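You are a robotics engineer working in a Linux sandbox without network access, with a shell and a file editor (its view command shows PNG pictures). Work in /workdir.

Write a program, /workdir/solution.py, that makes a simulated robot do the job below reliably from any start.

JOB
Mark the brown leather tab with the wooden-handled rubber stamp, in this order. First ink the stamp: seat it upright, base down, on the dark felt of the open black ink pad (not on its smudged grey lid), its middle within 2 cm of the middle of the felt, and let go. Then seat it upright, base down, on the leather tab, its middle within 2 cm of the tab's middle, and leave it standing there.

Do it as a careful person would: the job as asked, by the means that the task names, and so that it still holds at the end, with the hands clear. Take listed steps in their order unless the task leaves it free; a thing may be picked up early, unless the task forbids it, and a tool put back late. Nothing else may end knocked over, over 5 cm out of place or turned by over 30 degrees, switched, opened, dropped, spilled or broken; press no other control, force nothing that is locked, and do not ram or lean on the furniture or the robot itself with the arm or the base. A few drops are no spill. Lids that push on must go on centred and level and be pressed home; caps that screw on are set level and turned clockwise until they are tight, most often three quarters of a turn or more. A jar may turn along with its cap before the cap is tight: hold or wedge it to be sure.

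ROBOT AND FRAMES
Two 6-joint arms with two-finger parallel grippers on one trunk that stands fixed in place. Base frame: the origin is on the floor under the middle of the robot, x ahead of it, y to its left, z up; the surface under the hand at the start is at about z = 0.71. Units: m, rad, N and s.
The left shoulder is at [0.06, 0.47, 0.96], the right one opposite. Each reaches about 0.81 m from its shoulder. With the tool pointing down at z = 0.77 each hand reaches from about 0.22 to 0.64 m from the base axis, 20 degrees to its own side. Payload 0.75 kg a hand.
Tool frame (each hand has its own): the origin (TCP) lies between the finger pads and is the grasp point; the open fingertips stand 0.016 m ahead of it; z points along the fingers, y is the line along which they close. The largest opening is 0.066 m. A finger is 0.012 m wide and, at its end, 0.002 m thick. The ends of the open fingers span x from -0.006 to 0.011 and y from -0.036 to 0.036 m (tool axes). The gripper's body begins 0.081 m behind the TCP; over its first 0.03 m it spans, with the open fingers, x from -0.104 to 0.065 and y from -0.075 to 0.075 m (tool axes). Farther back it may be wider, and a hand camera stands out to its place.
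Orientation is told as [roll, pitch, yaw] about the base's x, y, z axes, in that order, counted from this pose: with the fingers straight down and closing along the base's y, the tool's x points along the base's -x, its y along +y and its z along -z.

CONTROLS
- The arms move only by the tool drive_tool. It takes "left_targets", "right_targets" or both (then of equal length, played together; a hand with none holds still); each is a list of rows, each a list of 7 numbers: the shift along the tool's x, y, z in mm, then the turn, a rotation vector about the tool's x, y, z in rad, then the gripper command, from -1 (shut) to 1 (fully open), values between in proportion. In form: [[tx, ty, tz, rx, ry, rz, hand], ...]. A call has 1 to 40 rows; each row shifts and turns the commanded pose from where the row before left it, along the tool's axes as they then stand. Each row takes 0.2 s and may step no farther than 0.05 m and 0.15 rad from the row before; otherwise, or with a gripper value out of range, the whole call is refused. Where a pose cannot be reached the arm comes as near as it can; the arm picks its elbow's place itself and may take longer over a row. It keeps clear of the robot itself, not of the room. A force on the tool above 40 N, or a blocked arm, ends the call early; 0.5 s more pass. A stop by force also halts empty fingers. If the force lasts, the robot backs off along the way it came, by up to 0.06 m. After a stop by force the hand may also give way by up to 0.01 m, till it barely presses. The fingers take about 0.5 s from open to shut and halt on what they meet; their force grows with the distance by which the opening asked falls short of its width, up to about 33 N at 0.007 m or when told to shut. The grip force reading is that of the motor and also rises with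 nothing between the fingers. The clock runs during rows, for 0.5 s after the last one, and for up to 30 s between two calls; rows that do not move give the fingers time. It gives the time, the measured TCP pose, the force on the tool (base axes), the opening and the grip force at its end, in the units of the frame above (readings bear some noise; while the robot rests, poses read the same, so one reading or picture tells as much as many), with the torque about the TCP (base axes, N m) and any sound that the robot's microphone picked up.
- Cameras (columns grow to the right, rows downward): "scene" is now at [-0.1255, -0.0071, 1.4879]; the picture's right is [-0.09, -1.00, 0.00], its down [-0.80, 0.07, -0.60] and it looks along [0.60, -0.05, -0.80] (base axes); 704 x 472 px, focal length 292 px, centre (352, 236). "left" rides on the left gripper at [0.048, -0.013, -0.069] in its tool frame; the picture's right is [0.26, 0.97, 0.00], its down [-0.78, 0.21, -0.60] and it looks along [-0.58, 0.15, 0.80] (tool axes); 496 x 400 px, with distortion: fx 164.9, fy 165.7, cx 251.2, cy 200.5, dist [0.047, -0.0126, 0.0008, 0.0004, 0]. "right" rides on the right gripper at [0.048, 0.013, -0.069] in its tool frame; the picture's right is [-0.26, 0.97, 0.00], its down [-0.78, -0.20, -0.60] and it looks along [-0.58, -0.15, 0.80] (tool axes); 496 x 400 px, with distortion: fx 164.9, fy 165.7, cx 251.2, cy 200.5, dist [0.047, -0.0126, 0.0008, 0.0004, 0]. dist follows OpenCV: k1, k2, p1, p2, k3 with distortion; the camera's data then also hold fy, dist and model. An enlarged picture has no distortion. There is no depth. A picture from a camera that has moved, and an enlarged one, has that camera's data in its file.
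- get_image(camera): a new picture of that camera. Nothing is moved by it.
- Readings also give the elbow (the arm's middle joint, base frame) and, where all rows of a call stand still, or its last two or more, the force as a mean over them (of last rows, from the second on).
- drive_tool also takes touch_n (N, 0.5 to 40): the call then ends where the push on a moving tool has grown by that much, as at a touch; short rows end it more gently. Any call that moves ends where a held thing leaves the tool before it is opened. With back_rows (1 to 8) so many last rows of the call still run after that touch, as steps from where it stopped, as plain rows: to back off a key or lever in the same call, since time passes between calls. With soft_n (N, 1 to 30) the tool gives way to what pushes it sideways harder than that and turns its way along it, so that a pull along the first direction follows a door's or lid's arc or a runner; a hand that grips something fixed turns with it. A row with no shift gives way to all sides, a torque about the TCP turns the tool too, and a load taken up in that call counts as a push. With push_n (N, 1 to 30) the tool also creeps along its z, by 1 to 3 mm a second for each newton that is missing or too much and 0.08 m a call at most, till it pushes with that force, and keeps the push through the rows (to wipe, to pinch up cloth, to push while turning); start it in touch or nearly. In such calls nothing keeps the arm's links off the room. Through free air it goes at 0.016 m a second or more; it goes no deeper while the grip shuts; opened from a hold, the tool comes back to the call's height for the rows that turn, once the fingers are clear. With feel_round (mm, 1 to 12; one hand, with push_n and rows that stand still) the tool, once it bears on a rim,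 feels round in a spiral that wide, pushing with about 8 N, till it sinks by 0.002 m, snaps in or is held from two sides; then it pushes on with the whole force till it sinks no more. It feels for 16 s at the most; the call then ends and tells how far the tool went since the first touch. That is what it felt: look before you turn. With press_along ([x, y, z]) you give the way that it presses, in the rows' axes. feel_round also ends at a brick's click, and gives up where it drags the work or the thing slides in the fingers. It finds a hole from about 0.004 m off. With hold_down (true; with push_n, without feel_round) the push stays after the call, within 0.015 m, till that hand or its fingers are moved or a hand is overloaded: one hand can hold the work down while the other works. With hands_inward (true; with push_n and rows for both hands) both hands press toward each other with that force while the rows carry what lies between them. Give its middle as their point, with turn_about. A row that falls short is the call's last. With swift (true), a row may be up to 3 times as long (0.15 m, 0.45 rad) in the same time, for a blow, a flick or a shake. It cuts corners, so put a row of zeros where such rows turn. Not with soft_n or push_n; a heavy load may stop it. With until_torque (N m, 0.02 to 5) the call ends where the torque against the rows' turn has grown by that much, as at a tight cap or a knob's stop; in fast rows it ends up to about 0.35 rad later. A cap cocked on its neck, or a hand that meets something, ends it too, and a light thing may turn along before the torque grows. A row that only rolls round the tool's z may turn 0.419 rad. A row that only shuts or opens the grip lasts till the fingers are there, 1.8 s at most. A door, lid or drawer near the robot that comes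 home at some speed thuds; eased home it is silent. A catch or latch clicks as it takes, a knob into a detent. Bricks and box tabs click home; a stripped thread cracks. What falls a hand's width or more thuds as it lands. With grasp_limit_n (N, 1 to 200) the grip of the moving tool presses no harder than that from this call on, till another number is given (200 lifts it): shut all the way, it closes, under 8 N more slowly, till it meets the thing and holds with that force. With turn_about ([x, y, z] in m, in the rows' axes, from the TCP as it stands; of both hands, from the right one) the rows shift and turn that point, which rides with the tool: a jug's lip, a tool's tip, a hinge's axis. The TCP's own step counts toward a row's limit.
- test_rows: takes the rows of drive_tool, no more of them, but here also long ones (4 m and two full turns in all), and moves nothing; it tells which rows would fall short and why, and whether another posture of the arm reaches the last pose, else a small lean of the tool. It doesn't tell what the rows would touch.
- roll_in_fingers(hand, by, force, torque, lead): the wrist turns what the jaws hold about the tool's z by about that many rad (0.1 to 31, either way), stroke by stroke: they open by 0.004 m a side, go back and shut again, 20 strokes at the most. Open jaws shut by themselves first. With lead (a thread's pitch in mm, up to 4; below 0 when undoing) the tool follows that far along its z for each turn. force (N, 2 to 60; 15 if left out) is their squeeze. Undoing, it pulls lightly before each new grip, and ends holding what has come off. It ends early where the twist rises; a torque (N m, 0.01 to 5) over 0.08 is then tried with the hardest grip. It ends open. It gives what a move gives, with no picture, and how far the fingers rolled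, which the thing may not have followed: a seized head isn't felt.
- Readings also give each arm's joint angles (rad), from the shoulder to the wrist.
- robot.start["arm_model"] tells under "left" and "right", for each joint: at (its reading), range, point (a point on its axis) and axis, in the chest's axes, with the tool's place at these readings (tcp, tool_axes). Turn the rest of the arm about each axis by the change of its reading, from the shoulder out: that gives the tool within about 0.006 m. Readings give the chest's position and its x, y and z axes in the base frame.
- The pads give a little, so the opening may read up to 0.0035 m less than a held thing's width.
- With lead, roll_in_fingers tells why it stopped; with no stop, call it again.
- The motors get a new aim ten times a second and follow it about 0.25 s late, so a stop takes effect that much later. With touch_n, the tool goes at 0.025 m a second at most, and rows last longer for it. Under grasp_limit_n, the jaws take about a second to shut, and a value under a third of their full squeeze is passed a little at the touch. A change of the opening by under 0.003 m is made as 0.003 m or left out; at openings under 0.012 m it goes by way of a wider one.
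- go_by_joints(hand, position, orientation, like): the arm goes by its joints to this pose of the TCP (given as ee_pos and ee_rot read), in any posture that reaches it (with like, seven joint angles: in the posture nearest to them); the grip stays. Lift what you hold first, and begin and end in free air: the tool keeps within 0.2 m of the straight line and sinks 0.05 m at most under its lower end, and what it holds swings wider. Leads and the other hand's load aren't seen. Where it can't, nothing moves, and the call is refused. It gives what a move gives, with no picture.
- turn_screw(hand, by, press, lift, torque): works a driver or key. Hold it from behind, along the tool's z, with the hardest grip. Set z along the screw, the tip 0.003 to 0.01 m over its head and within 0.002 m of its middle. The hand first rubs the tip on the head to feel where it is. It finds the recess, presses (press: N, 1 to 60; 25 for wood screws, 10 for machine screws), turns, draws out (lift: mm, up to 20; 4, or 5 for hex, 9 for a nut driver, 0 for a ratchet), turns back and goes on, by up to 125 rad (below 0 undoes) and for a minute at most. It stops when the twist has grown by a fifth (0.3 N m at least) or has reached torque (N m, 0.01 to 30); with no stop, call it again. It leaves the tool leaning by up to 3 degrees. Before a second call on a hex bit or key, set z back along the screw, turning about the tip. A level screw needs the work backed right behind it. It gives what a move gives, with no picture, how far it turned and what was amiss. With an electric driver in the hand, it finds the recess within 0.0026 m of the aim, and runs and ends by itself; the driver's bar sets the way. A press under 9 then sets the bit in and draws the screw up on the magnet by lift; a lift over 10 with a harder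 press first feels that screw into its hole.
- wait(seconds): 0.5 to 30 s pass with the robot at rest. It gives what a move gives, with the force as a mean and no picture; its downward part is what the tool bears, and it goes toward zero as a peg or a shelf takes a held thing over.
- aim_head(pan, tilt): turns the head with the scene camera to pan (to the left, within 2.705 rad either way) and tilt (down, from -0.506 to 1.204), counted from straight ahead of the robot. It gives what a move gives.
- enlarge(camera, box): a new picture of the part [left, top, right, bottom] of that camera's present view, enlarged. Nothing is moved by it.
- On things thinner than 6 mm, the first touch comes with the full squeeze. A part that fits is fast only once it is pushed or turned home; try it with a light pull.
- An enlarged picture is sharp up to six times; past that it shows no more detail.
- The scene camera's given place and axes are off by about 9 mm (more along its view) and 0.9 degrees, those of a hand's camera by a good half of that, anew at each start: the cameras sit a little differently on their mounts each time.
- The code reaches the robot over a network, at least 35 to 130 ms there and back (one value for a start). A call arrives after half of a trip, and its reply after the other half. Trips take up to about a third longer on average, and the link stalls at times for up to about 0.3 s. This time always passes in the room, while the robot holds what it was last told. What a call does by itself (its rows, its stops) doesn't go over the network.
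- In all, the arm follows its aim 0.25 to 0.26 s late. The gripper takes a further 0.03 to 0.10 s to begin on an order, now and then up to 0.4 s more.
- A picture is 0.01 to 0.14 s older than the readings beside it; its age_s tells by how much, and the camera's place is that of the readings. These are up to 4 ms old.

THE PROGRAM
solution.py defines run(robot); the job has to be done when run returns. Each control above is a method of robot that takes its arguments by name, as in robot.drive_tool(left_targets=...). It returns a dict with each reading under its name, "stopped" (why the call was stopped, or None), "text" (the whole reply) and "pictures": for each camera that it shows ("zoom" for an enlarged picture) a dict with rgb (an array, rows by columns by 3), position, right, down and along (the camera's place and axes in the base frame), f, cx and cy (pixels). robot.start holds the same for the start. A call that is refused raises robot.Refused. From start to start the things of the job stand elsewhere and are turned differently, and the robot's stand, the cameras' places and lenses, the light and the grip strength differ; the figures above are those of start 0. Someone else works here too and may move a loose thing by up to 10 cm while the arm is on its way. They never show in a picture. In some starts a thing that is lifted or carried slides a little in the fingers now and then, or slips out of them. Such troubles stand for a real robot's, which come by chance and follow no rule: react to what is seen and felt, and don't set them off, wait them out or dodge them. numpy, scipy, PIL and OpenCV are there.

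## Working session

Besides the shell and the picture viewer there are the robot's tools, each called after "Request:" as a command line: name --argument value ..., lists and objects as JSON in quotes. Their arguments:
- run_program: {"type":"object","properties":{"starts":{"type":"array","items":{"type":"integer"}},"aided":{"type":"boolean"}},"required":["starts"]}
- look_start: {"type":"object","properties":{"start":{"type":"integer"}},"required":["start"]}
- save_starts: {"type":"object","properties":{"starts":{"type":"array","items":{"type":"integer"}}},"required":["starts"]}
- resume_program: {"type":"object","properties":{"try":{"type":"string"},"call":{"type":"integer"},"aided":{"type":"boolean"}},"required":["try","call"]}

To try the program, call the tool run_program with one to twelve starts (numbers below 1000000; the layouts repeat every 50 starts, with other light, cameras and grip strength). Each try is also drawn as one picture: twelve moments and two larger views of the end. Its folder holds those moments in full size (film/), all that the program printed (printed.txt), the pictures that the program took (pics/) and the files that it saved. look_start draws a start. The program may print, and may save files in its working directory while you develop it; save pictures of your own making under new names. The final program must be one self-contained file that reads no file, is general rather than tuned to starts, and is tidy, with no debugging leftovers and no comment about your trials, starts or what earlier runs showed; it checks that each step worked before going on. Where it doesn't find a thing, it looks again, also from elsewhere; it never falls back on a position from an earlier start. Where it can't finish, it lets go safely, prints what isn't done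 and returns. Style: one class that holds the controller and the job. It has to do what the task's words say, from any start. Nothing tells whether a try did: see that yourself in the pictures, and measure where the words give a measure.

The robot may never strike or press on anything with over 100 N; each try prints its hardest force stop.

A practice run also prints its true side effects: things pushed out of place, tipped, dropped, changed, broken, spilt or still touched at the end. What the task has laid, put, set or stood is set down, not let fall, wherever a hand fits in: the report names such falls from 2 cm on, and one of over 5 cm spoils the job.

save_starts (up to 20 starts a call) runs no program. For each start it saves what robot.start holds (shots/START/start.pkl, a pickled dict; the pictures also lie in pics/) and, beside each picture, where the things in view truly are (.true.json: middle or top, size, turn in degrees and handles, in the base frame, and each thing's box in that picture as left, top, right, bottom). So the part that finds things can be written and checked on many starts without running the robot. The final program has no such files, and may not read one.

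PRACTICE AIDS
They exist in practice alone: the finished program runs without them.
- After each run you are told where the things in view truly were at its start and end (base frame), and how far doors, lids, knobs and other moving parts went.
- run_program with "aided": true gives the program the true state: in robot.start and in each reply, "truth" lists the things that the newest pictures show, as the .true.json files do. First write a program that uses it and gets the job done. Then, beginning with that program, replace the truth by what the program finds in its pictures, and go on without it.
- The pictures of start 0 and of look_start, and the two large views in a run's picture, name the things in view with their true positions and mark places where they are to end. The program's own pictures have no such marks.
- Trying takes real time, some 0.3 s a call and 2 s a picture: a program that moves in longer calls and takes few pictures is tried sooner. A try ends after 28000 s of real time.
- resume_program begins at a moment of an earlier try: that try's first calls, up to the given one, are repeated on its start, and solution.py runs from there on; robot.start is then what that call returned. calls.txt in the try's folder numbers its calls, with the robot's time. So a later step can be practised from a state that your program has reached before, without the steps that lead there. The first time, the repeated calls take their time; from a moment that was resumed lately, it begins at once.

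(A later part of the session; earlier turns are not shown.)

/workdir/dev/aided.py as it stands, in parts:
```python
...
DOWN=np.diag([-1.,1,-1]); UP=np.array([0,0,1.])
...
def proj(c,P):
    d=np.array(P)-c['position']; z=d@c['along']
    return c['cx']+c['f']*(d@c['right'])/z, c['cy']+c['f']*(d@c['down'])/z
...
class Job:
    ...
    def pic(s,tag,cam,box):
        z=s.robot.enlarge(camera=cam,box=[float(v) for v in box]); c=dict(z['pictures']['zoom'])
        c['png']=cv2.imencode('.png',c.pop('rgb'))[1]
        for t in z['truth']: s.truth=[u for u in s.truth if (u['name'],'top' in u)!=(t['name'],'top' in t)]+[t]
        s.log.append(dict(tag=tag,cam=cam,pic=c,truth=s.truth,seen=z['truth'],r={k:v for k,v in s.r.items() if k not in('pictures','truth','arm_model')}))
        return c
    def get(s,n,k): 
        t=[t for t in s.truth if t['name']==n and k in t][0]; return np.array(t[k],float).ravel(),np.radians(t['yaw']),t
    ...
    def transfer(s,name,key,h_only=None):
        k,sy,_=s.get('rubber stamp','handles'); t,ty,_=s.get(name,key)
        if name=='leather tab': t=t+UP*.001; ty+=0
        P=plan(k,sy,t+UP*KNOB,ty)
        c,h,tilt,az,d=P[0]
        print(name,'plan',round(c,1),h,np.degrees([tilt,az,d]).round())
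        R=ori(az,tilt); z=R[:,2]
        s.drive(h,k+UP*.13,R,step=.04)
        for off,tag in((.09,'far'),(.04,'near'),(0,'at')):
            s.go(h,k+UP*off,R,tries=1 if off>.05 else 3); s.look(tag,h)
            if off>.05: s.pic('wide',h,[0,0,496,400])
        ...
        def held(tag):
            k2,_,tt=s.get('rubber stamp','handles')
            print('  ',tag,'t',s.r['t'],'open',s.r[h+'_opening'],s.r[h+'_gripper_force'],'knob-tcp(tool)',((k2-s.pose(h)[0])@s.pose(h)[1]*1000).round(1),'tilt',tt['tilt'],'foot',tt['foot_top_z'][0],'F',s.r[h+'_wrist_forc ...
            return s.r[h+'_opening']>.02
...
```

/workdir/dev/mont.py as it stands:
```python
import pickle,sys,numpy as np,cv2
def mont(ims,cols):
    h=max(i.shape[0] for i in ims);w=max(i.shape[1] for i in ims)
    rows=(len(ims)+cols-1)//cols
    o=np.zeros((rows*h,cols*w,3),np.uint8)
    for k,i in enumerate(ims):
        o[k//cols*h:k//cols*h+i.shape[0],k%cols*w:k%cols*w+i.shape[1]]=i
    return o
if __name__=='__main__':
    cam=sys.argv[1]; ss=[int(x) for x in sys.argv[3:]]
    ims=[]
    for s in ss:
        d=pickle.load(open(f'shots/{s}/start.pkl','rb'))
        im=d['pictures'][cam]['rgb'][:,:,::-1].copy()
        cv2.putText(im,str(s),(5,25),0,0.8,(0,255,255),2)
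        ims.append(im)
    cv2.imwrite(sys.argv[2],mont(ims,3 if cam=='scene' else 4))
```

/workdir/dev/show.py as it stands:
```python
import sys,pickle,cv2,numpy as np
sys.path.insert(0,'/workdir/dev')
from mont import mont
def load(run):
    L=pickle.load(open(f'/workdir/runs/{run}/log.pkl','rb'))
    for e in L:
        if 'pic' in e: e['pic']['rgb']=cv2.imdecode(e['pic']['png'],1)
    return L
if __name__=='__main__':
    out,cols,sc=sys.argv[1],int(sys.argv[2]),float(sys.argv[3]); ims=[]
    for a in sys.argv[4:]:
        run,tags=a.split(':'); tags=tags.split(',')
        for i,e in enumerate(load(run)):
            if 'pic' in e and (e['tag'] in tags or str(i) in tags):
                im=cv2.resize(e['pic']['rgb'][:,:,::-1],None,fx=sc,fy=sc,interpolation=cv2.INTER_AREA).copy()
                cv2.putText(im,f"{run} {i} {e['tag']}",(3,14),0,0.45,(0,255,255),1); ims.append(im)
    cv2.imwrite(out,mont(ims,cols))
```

View /workdir/dev/m1.png

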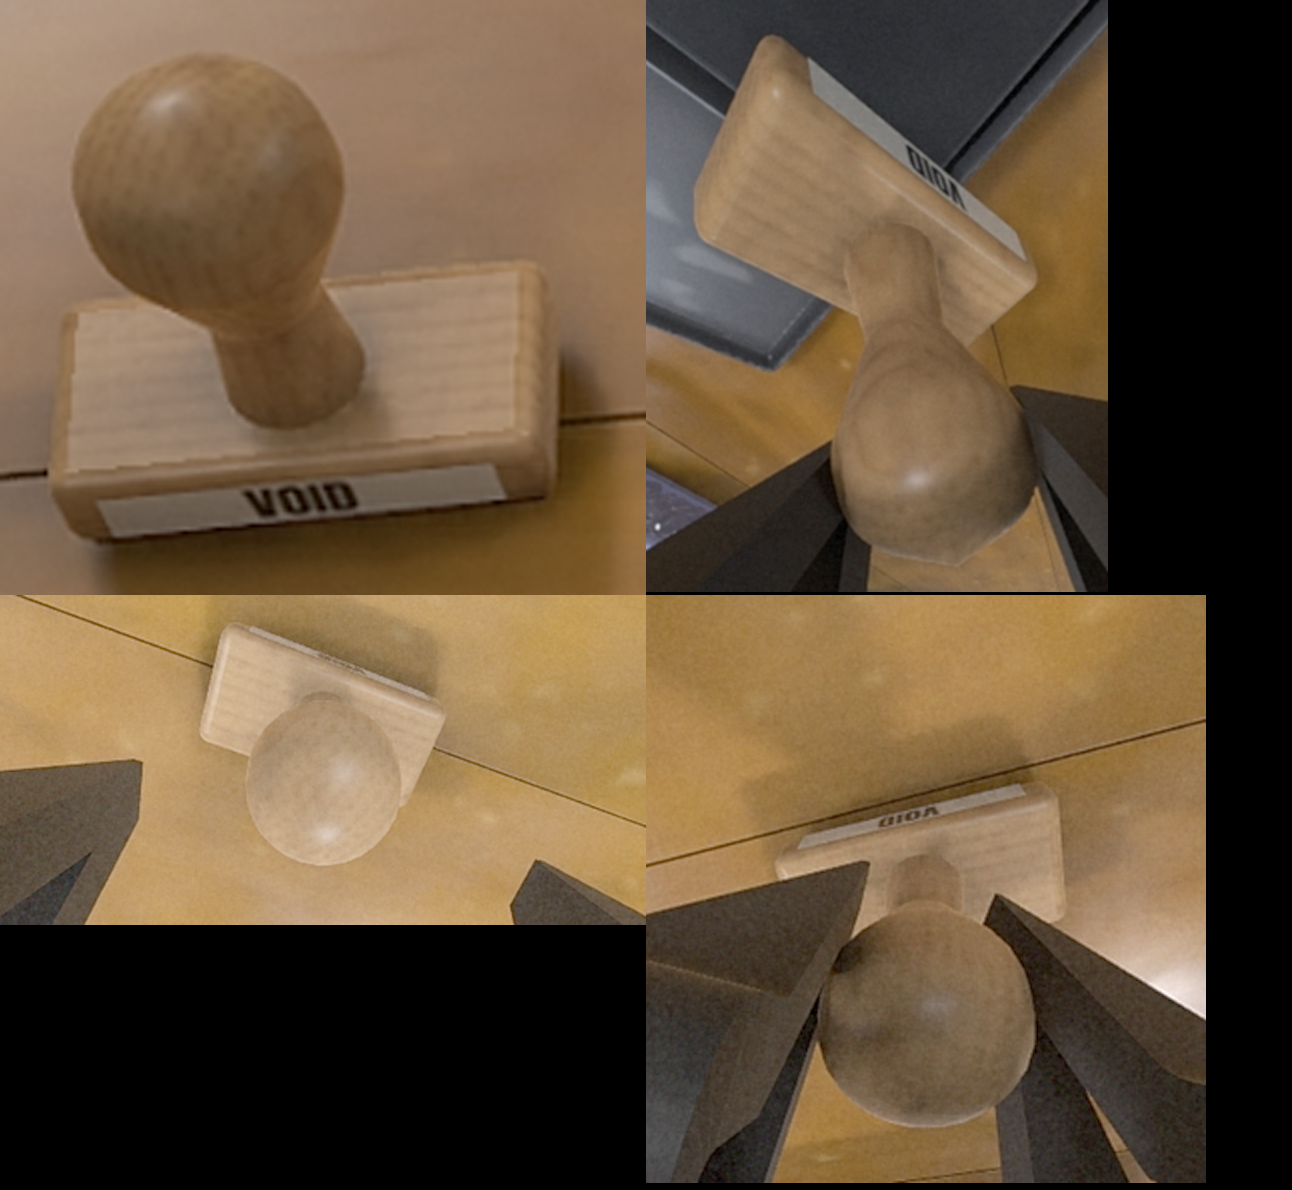

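```bash
cd /workdir; cat > dev/vis.py <<'E'
import numpy as np, cv2
from scipy.spatial.transform import Rotation
UP=np.array([0,0,1.]); DOWN=np.diag([-1.,1,-1]); TABLE=.71
def spin(a): return Rotation.from_rotvec(UP*a).as_matrix()
def slab(length,width,corner,layers,shift=0.):
    pts=[]
    for z,inset in layers:
        for k,(sx,sy) in enumerate(((1,1),(-1,1),(-1,-1),(1,-1))):
            for a in np.pi/2*(k+np.linspace(0,1,5)):
                r=corner-inset
                pts.append([sx*(length/2-corner)+r*np.cos(a),sy*(width/2-corner)+r*np.sin(a)+shift,z])
    return np.array(pts)/1000
def lathe(profile):
    a=np.linspace(0,2*np.pi,24,endpoint=False)
    return np.array([[r*np.cos(t),r*np.sin(t),z] for r,z in profile for t in a])/1000
def make_view(pic):
    x=cv2.GaussianBlur(pic['rgb'].astype(np.float32),(0,0),1.1)+8
    total=x.sum(2)
    layers=np.dstack([x[...,2]/total,x[...,1]/total,np.log(total)])
    slope=cv2.Sobel(layers,-1,1,0)+1j*cv2.Sobel(layers,-1,0,1)
    slope/=np.median(np.abs(slope[::3,::3]),axis=(0,1))+1e-4
    power=(np.abs(slope)**2).sum(2)
    field=(slope**2).sum(2)/(power+EPS**2)
    return dict(eye=np.array(pic['position'],float),axes=np.array([pic['right'],pic['down'],pic['along']]),f=pic['f'],centre=pic['cx']+1j*pic['cy']-PIX*(1+1j),
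        layers=layers,slope=slope,field=field,open=np.ones(total.shape,np.uint8),rgb=pic['rgb'])
EPS=4.; PIX=0.5
def project(v,P):
    c=(P-v['eye'])@v['axes'].T
    return v['centre']+v['f']*(c[...,0]+1j*c[...,1])/np.maximum(c[...,2],.01)
def sample(img,px):
    px=np.atleast_2d(px)
    if np.iscomplexobj(img): return sample(np.ascontiguousarray(img.real),px)+1j*sample(np.ascontiguousarray(img.imag),px)
    return cv2.remap(img,px.real.astype(np.float32),px.imag.astype(np.float32),cv2.INTER_LINEAR,borderValue=0)
def hull(px): return cv2.convexHull(np.c_[px.real,px.imag].astype(np.float32),returnPoints=False).ravel()
def outline(v,parts,R,p,count=120):
    rims=[]
    for part in parts:
        P=part@R.T+p; px=project(v,P); k=hull(px); k=np.r_[k,k[0]]
        rims.append((P[k],px[k]))
    gap=sum(np.abs(np.diff(px)).sum() for _,px in rims)/count
    pts,nrm=[],[]
    for i,(P,px) in enumerate(rims):
        d=np.diff(px); s=np.r_[0,np.cumsum(np.abs(d))]
        t=np.arange(gap/2,s[-1],gap); j=np.searchsorted(s,t)-1; w=(t-s[j])/np.abs(d[j])
        Q=P[j]+w[:,None]*(P[j+1]-P[j]); q=project(v,Q); keep=np.ones(len(q),bool)
        for m,(_,o) in enumerate(rims):
            if m!=i:
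                e=np.diff(o); keep&=(((q[:,None]-o[:-1])*np.conj(e)).imag/np.abs(e)).min(1)<-1.5
        pts.append(Q[keep]); nrm.append((-1j*d[j]/np.abs(d[j]))[keep])
    return np.vstack(pts),np.concatenate(nrm)
def edges(v,px,n,reach):
    s=np.arange(-int(2.5*reach)-1,int(2.5*reach)+1.1,.5)
    at=px[:,None]+n[:,None]*s
    g=sample(v['slope'],at)*np.conj(n)[:,None,None]
    across=(g.real**2).sum(2); 
    good=np.maximum(across-(g.imag**2).sum(2),0)/(across+EPS**2)
    peak=np.zeros_like(across,bool); peak[:,1:-1]=(across[:,1:-1]>across[:,:-2])&(across[:,1:-1]>=across[:,2:])
    merit=good*peak*across**.15*np.exp(-.5*(s/reach)**2)*(sample(v['open'],at)>0)
    k=np.clip(merit.argmax(1),1,len(s)-2); i=np.arange(len(k))
    a,b,c=across[i,k-1],across[i,k],across[i,k+1]
    off=s[k]+.25*np.clip((a-c)/(a-2*b+c-1e-9),-1,1)
    return off,good[i,k]*(merit[i,k]>0)*(sample(v['open'],px)[0]>0)
def pull(v,P,n):
    c=(P-v['eye'])@v['axes'].T
    g=np.c_[n.real,n.imag,-(n.real*c[:,0]+n.imag*c[:,1])/c[:,2]]*v['f']/c[:,2:]
    return g@v['axes']
def fit(v,parts,R,p,sig,reaches=(6,5,4,3,3,2,2,1.5,1.5)):
    R0,p0=R,p; sig=np.array(sig)
    for reach in reaches:
        P,n=outline(v,parts,R,p,160); off,w=edges(v,project(v,P),n,reach)
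        G=pull(v,P,n); J=np.c_[G,np.cross(P-p,G)]
        prior=np.r_[p0-p,Rotation.from_matrix(R0@R.T).as_rotvec()]; x=np.zeros(6)
        for _ in range(4):
            u=w/(1+((off-J@x)/(.5*reach))**2)/4
            x=np.linalg.solve((J.T*u)@J+np.diag(sig**-2.),(J.T*u)@off+prior*sig**-2.)
        p=p+x[:3]; R=Rotation.from_rotvec(x[3:]).as_matrix()@R
    P,n=outline(v,parts,R,p,160); px=project(v,P); off,w=edges(v,px,n,1.5); seen=sample(v['open'],px)[0]>0
    return R,p,(w*np.exp(-.5*(off/1.2)**2)).sum()/max(seen.sum(),1),seen.mean()
def draw(v,parts,R,p,im=None,k=1,col=(0,255,0)):
    if im is None: im=cv2.resize(v['rgb'][:,:,::-1],None,fx=k,fy=k,interpolation=cv2.INTER_CUBIC).copy()
    for q in project(v,outline(v,parts,R,p)[0]): cv2.circle(im,(int(round((q.real+.5)*k-.5)),int(round((q.imag+.5)*k-.5))),1,col,-1)
    return im
def stamp_shape(z0=4,z1=21,b=3,r=16,zc=61.5,top=78,neck=6.5,zn=34,collar=8.7,w=32,pear=12.5):
    block=slab(62,w,b,[(z0,b),(z0+.3*b,.3*b),(z0+b,0),(z1-b,0),(z1-.3*b,.3*b),(z1,b)])
    prof=[(r*np.cos(a),zc+(top-zc)*np.sin(a)) for a in np.radians([0,18,36,54,72,89])]+[(r*.965,zc-5),(pear,zc-13),(neck,zn+3)]
    return [block,lathe(prof),lathe([(collar,z1),(collar-.3,z1+3),(neck,zn),(neck,zn+6)])]
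def pad_shape(h=16,hl=7,wb=72,wl=72,b=3,L=110,z0=0): return [slab(L,wb,b,[(z0,0),(h,0)]),slab(L,wl,b,[(z0,0),(hl,0)],108-wl/2)]
def tab_shape(L=70,w=30,b=7,h=3): return [slab(L,w,b,[(0,0),(h,0)])]
E
cat > dev/shapefit.py <<'E'
import sys; sys.path.insert(0,'dev')
from show import *; from vis import *; import vis,inspect
kind=sys.argv[1]
name,key,fn={'stamp':('rubber stamp','centre',stamp_shape),'pad':('ink pad','top',pad_shape),'tab':('leather tab','centre',tab_shape)}[kind]
items=[]
for run in ['005_start%d'%i for i in range(6)]:
    for e in load(run):
        if e['tag'] not in {'stamp':('survey0','far','near','after','at'),'pad':('survey0','survey2','view'),'tab':('survey0','survey1','view')}[kind]: continue
        t=[t for t in e['truth'] if t['name']==name and key in t][0]
        if t.get('tilt',0)>1: continue
        v=make_view(e['pic']); p=np.array(t[key]); p[2]=t['foot_top_z'][0] if kind=='stamp' else .71; R=spin(np.radians(t['yaw']))
        q=project(v,p); H,W=v['open'].shape
        if not(20<q.real<W-20 and 20<q.imag<H-20): continue
        if e['cam']!='scene': v['open']=cv2.erode((v['layers'][...,2]>np.log(130)).astype(np.uint8),np.ones((9,9))) if kind=='stamp' and e['tag']=='at' else v['open']
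        P,n=outline(v,fn(),R,p); F=cv2.GaussianBlur(v['field'].real,(0,0),1.5)+1j*cv2.GaussianBlur(v['field'].imag,(0,0),1.5)
        g=np.arange(-.03,.03,.002); O=np.array([[x,y,0] for x in g for y in g])
        sc=(sample(F,project(v,P+O[:,None]))*np.conj(n*n)).real.mean(1); p=p+O[sc.argmax()]
        sig=[.02,.02,.0005,.005,.005,.2] if e['cam']=='scene' else [.02,.02,.008,.08,.08,.2]
        R,p,s,_=fit(v,fn(),R,p,sig)
        if s>.42: items.append([v,R,p,sig,run+e['tag'],s])
print(len(items),np.mean([i[5] for i in items]))
par={k:float(v.default) for k,v in inspect.signature(fn).parameters.items()}
free={'stamp':['z0','z1','b','r','zc','neck','zn','collar','w','pear'],'pad':['hl','wb','wl','b','L','h','z0'],'tab':['w','b','L']}[kind]
def total(par,keep=False):
    sh=fn(**par); S=[]
    for it in items:
        R,p,s,_=fit(it[0],sh,it[1],it[2],it[3],(2,1.5)); S.append(s)
        if keep: it[1],it[2],it[5]=R,p,s
    return np.mean(S)
best=total(par,True)
for step in (1,1,.5,.5):
    for k in free:
        for sg in(1,-1):
            while True:
                q=dict(par); q[k]+=sg*step; s=total(q)
                if s>best+1e-4: par,best=q,s
                else: break
    best=total(par,True); print(par,best,flush=True)
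ims=[]
for it in items[::max(1,len(items)//12)][:12]:
    im=draw(it[0],fn(**par),it[1],it[2]); q=project(it[0],outline(it[0],fn(**par),it[1],it[2])[0]); 
    c=q.mean(); r=int(np.abs(q-c).max()*1.15)+5
    im=draw(it[0],fn(**par),it[1],it[2],k=2); im=cv2.getRectSubPix(im,(4*r,4*r),(2*c.real,2*c.imag)); im=cv2.resize(im,(300,300),interpolation=cv2.INTER_AREA); cv2.putText(im,'%s %.2f'%(it[4][4:],it[5]),(3,14),0,.45,(0,255,255)); ims.append(im)
cv2.imwrite(f'dev/fit_{kind}.png',mont(ims,6))
E
export OMP_NUM_THREADS=1; (python3 dev/shapefit.py stamp > dev/o1.txt 2>&1 &) ; python3 dev/shapefit.py tab; python3 dev/shapefit.py pad; sleep 100; cat dev/o1.txt
```

```text
18 0.8269948578576982
{'L': 70.0, 'w': 30.0, 'b': 8.0, 'h': 3.0} 0.843219331183361
{'L': 70.0, 'w': 30.0, 'b': 8.0, 'h': 3.0} 0.8436129881855505
{'L': 70.0, 'w': 30.0, 'b': 8.0, 'h': 3.0} 0.8437513541771662
{'L': 69.5, 'w': 29.5, 'b': 8.0, 'h': 3.0} 0.8471962850959757
24 0.6209727343929697
{'h': 14.0, 'hl': 5.0, 'wb': 71.0, 'wl': 73.0, 'b': 3.0, 'L': 108.0, 'z0': -2.0} 0.7264588291658626
{'h': 14.0, 'hl': 6.0, 'wb': 69.0, 'wl': 73.0, 'b': 3.0, 'L': 108.0, 'z0': -2.0} 0.746358435598563
{'h': 14.0, 'hl': 6.0, 'wb': 68.5, 'wl': 73.0, 'b': 3.0, 'L': 108.0, 'z0': -2.0} 0.7487410948977447
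{'h': 14.0, 'hl': 6.0, 'wb': 68.5, 'wl': 72.5, 'b': 3.0, 'L': 108.0, 'z0': -2.0} 0.750885458809916
49 0.6812983467722495
{'z0': 7.0, 'z1': 18.0, 'b': 3.0, 'r': 16.0, 'zc': 63.5, 'top': 78.0, 'neck': 6.5, 'zn': 35.0, 'collar': 8.7, 'w': 31.0, 'pear': 11.5} 0.7485819668191847
{'z0': 4.0, 'z1': 18.0, 'b': 3.0, 'r': 16.0, 'zc': 62.5, 'top': 78.0, 'neck': 7.5, 'zn': 36.0, 'collar': 8.7, 'w': 31.0, 'pear': 11.5} 0.7730904852577054
{'z0': 5.0, 'z1': 18.5, 'b': 3.5, 'r': 16.0, 'zc': 63.0, 'top': 78.0, 'neck': 7.5, 'zn': 36.0, 'collar': 8.7, 'w': 31.0, 'pear': 11.5} 0.7780876212953387
{'z0': 4.0, 'z1': 18.0, 'b': 3.5, 'r': 16.0, 'zc': 63.0, 'top': 78.0, 'neck': 7.5, 'zn': 36.0, 'collar': 8.7, 'w': 31.0, 'pear': 11.5} 0.7814495191274877
```

```bash
cd /workdir; python3 -c "
import cv2,numpy as np
cv2.imwrite('dev/m1.png',np.vstack([cv2.imread('dev/fit_%s.png'%k)[:600] for k in ('stamp','pad')]+[cv2.imread('dev/fit_tab.png')[:300]]))"
```

```text
(no output)
```

View /workdir/dev/m1.png

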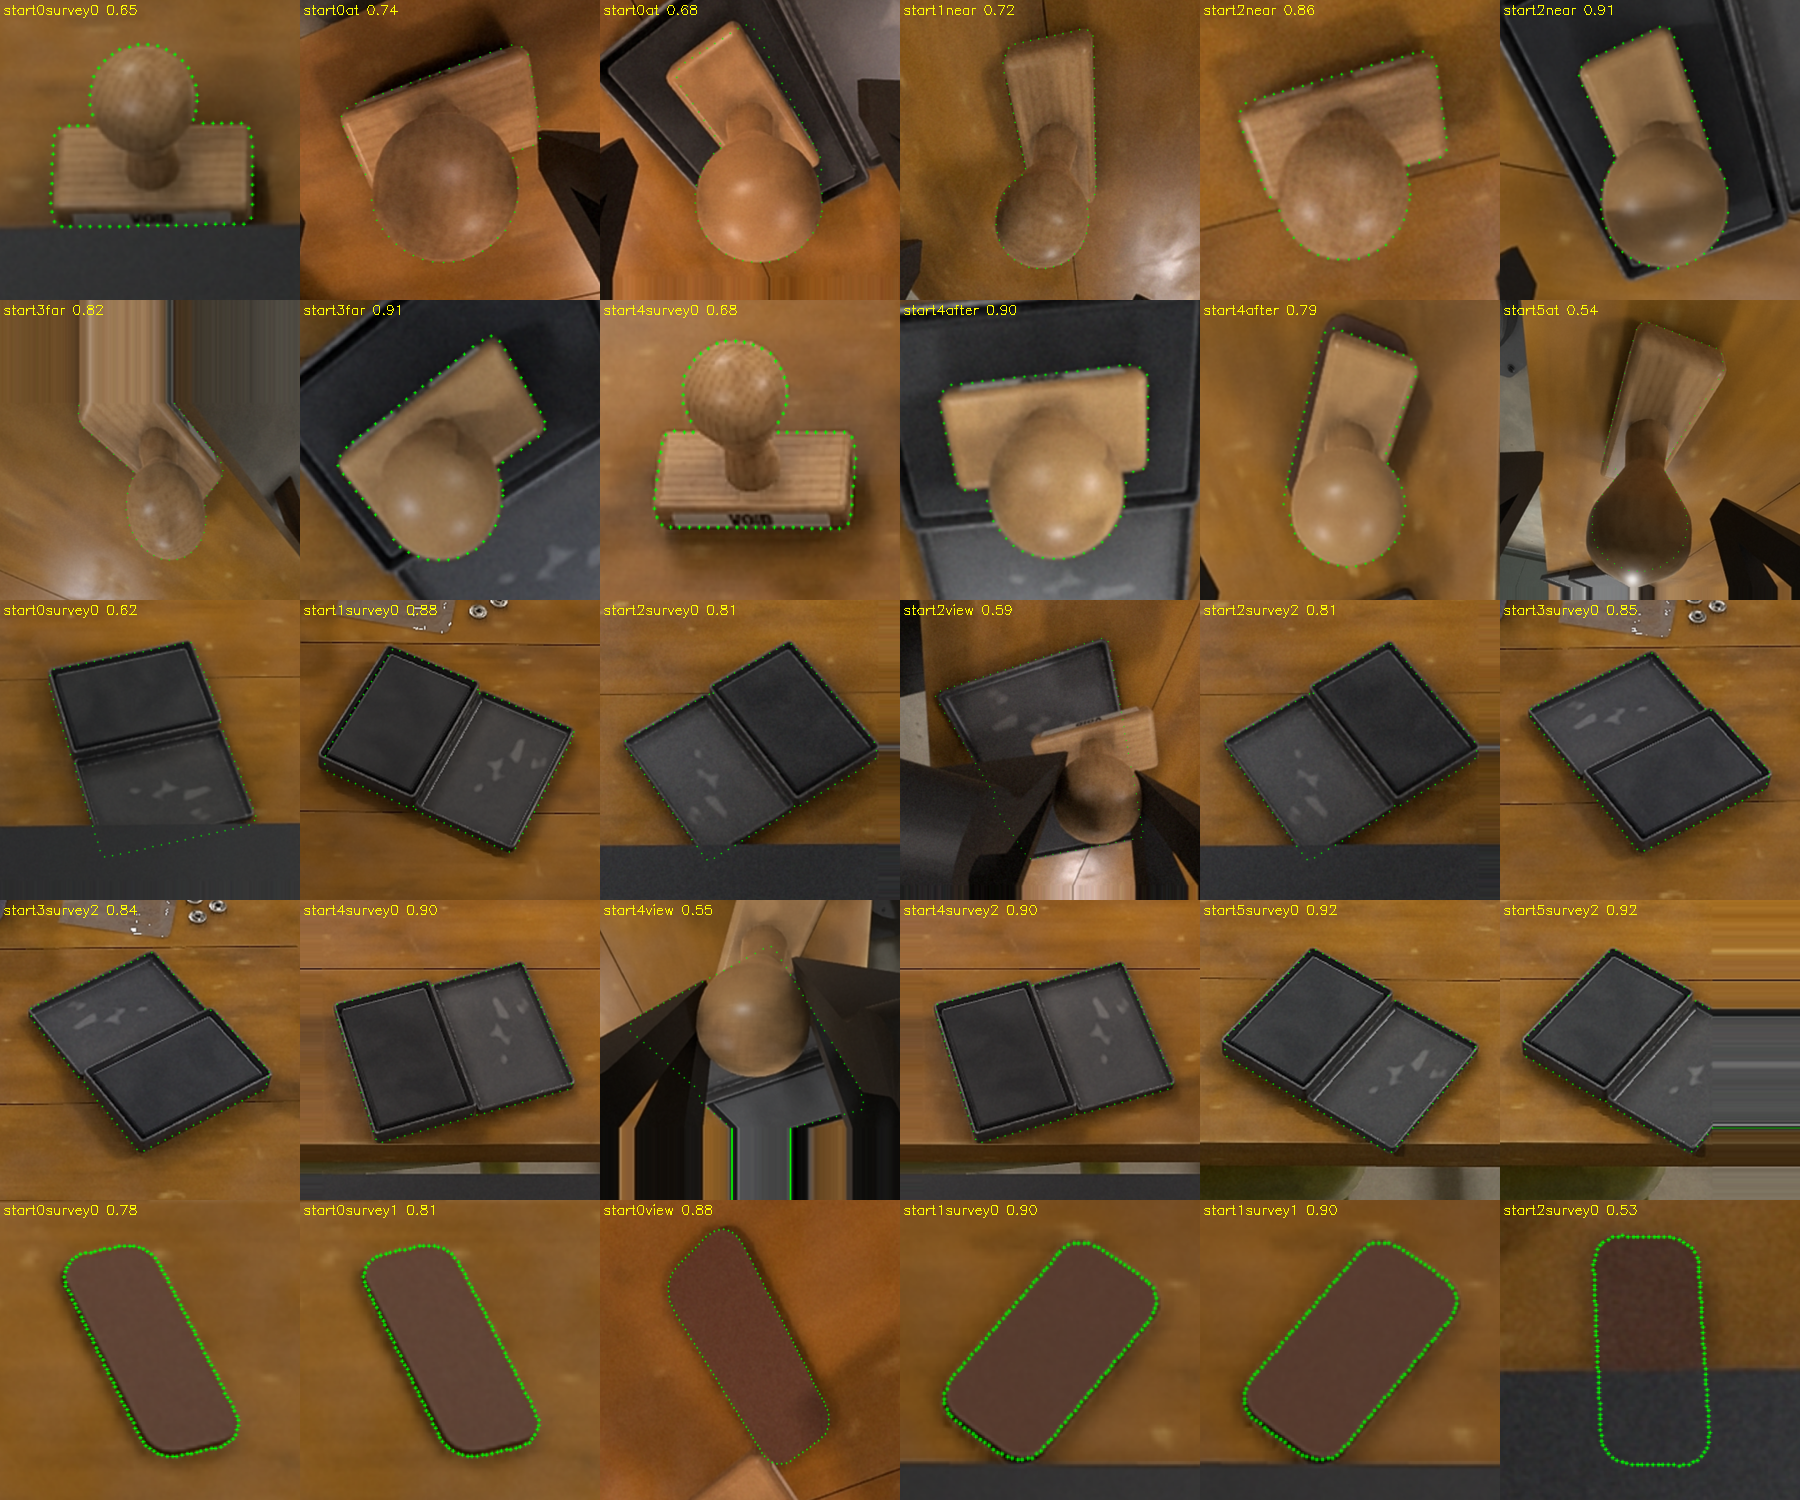

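```bash
cd /workdir; cat > dev/fingerfit.py <<'E'
import sys; sys.path.insert(0,'dev')
from show import *; from vis import *
from scipy.optimize import least_squares
np.set_printoptions(precision=1,suppress=True,linewidth=200)
views=[]
def toolview(pic,r,h):
    v=make_view(pic); p=np.array(r[h+'_ee_pos']); R=Rotation.from_euler('xyz',r[h+'_ee_rot']).as_matrix()@DOWN
    v['eye']=R.T@(v['eye']-p); v['axes']=v['axes']@R; return v
for s in range(30):
    d=pickle.load(open(f'shots/{s}/start.pkl','rb'))
    for h in('left','right'):
        c=dict(d['pictures'][h]); K=np.array([[c['f'],0,c['cx']-.5],[0,c['fy'],c['cy']-.5],[0,0,1]])
        f=c['f']*1.5; K2=np.array([[f,0,247.5],[0,f,220-.5],[0,0,1]])
        m1,m2=cv2.initUndistortRectifyMap(K,c['dist'],None,K2,(496,400),cv2.CV_32FC1)
        c['rgb']=cv2.remap(c['rgb'],m1,m2,cv2.INTER_CUBIC); c.update(f=f,cx=248,cy=220)
        views.append((f'{s}{h}',toolview(c,d,h)))
print(views[0][1]['eye']*1000, views[1][1]['eye']*1000)
def pts(par):
    A,B,C,D=np.array([[par[0],par[1],-5],[par[2],par[3],par[4]],[par[5],par[6],par[4]],[par[7],par[8],-15]])/1000
    P=[];T=[]
    for sg in(1,-1):
        m=np.array([1,sg,1])
        for a,b,n in((A,B,12),(B,C,6),(C,D,12)):
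            for t in np.linspace(.15,.85,n): P.append((a+(b-a)*t)*m); T.append((b-a)*m*sg)
    return np.array(P),np.array(T)
def normals(v,P,T):
    d=project(v,P+T*.01)-project(v,P); return -1j*d/abs(d)
par=np.array([12,48,8,34,16,-4,34,-8,38.])
offs=np.zeros((len(views),3))
g=np.arange(-.014,.0141,.001); O=np.array([[x,y,z] for x in g for y in g for z in g[::2]])
def coarse(v,P,T):
    n=normals(v,P,T); L=v['layers'][...,2]; px=project(v,P+O[:,None])
    dark=np.minimum(sample(L,px+2.5*n),5.3)-np.minimum(sample(L,px-2.5*n),5.3)
    sc=dark.mean(1)*np.sign(SG); return O[sc.argmax()],sc.max()
P,T=pts(par); v=views[0][1]; n=normals(v,P,T); SG=np.sign(((project(v,P)-project(v,P[:30].mean(0)+[0,.005,-.01]))*np.conj(n)).real[:30].mean()); print(SG)
for it,reach in enumerate((5,4,3,2,2,1.5,1.5)):
    P,T=pts(par); obs=[]
    for i,(nm,v) in enumerate(views):
        if it in(0,2): offs[i],_=coarse(v,P,T)
        n=normals(v,P+offs[i],T); px=project(v,P+offs[i]); o,w=edges(v,px,n,reach); obs.append((px+o*n,n,w))
    def res(x):
        P,_=pts(x[:9]); o=x[9:].reshape(-1,3)/1000
        return np.concatenate([((project(v,P+o[i])-obs[i][0])*np.conj(obs[i][1])).real*obs[i][2] for i,(_,v) in enumerate(views)]+[o.ravel()/.02,(o[::2].mean(0)+o[1::2].mean(0))*3000,[(x[3]+x[6]-68)*10,(x[3]-x[6])*2]])
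    x=least_squares(res,np.r_[par,offs.ravel()*1000],loss='soft_l1',f_scale=.5,max_nfev=8).x
    par=x[:9]; offs=x[9:].reshape(-1,3)/1000; r=res(x)[:60*60].reshape(60,60)
    print(par,'rms',np.sqrt((r**2).mean()).round(2),'std',offs.std(0)*1000,'max',np.abs(offs).max(0)*1000,flush=True)
print(np.sqrt((r**2).mean(1))*10)
P,T=pts(par); ims=[]
for i in range(0,12):
    v=views[i][1]; im=v['rgb'][:,:,::-1].copy()
    for q in project(v,P+offs[i]): cv2.circle(im,(int(round(q.real)),int(round(q.imag))),1,(0,255,0),-1)
    ims.append(im[90:300,60:440])
cv2.imwrite('dev/m1.png',mont(ims,4))
E
OMP_NUM_THREADS=1 python3 dev/fingerfit.py
```

```text
[ 47.5 -12.4 -68.9] [ 46.4  12.2 -70. ]
-1.0
[ 13.   43.6   8.8  33.9  16.7  -1.8  34.1 -15.3  40.1] rms 1.99 std [4.9 3.  5.7] max [12.8  7.7 16.7]
[ 13.   44.2   8.6  34.1  16.9  -1.3  34.1 -14.2  38.4] rms 1.57 std [4.9 3.  5.8] max [12.8  7.7 16.9]
[ 13.5  43.3   8.5  34.3  17.9  -1.4  34.3 -13.7  37.8] rms 0.95 std [4.8 3.  5.6] max [13.7  7.8 15. ]
[ 13.9  42.2   8.8  34.1  17.4  -0.9  34.  -12.3  37. ] rms 0.85 std [4.8 3.  5.7] max [13.7  7.8 17.4]
[15.  41.  10.5 34.  14.5  0.8 33.9 -9.5 36.7] rms 0.84 std [4.8 3.  5.7] max [15.2  7.9 14.8]
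[ 14.3  41.7   9.8  34.1  15.    0.2  33.9 -10.2  36.7] rms 0.75 std [4.8 3.  5.7] max [14.6  7.9 15.3]
[ 13.6  41.9   9.2  34.1  14.9  -0.5  33.9 -10.8  36.7] rms 0.73 std [4.8 3.  5.7] max [14.   7.9 15.3]
[ 3.8  3.8  4.2  8.5  6.5 10.6  5.  10.3  4.6  9.2  5.7 11.5  7.1  9.5  5.5 10.   4.2 13.6  5.5 10.4 10.1  9.7  3.3  6.9  3.9 13.1  4.2 14.2  5.8  5.   5.2  5.9  2.4 10.9  7.4  8.4 11.   5.9  8.6
  4.3  5.8  5.1  9.2  3.4  8.7  5.1  8.7  2.9  3.7  3.4  3.6  7.8  3.6  4.5  8.   4.2  3.5  3.5  2.8  4. ]
```

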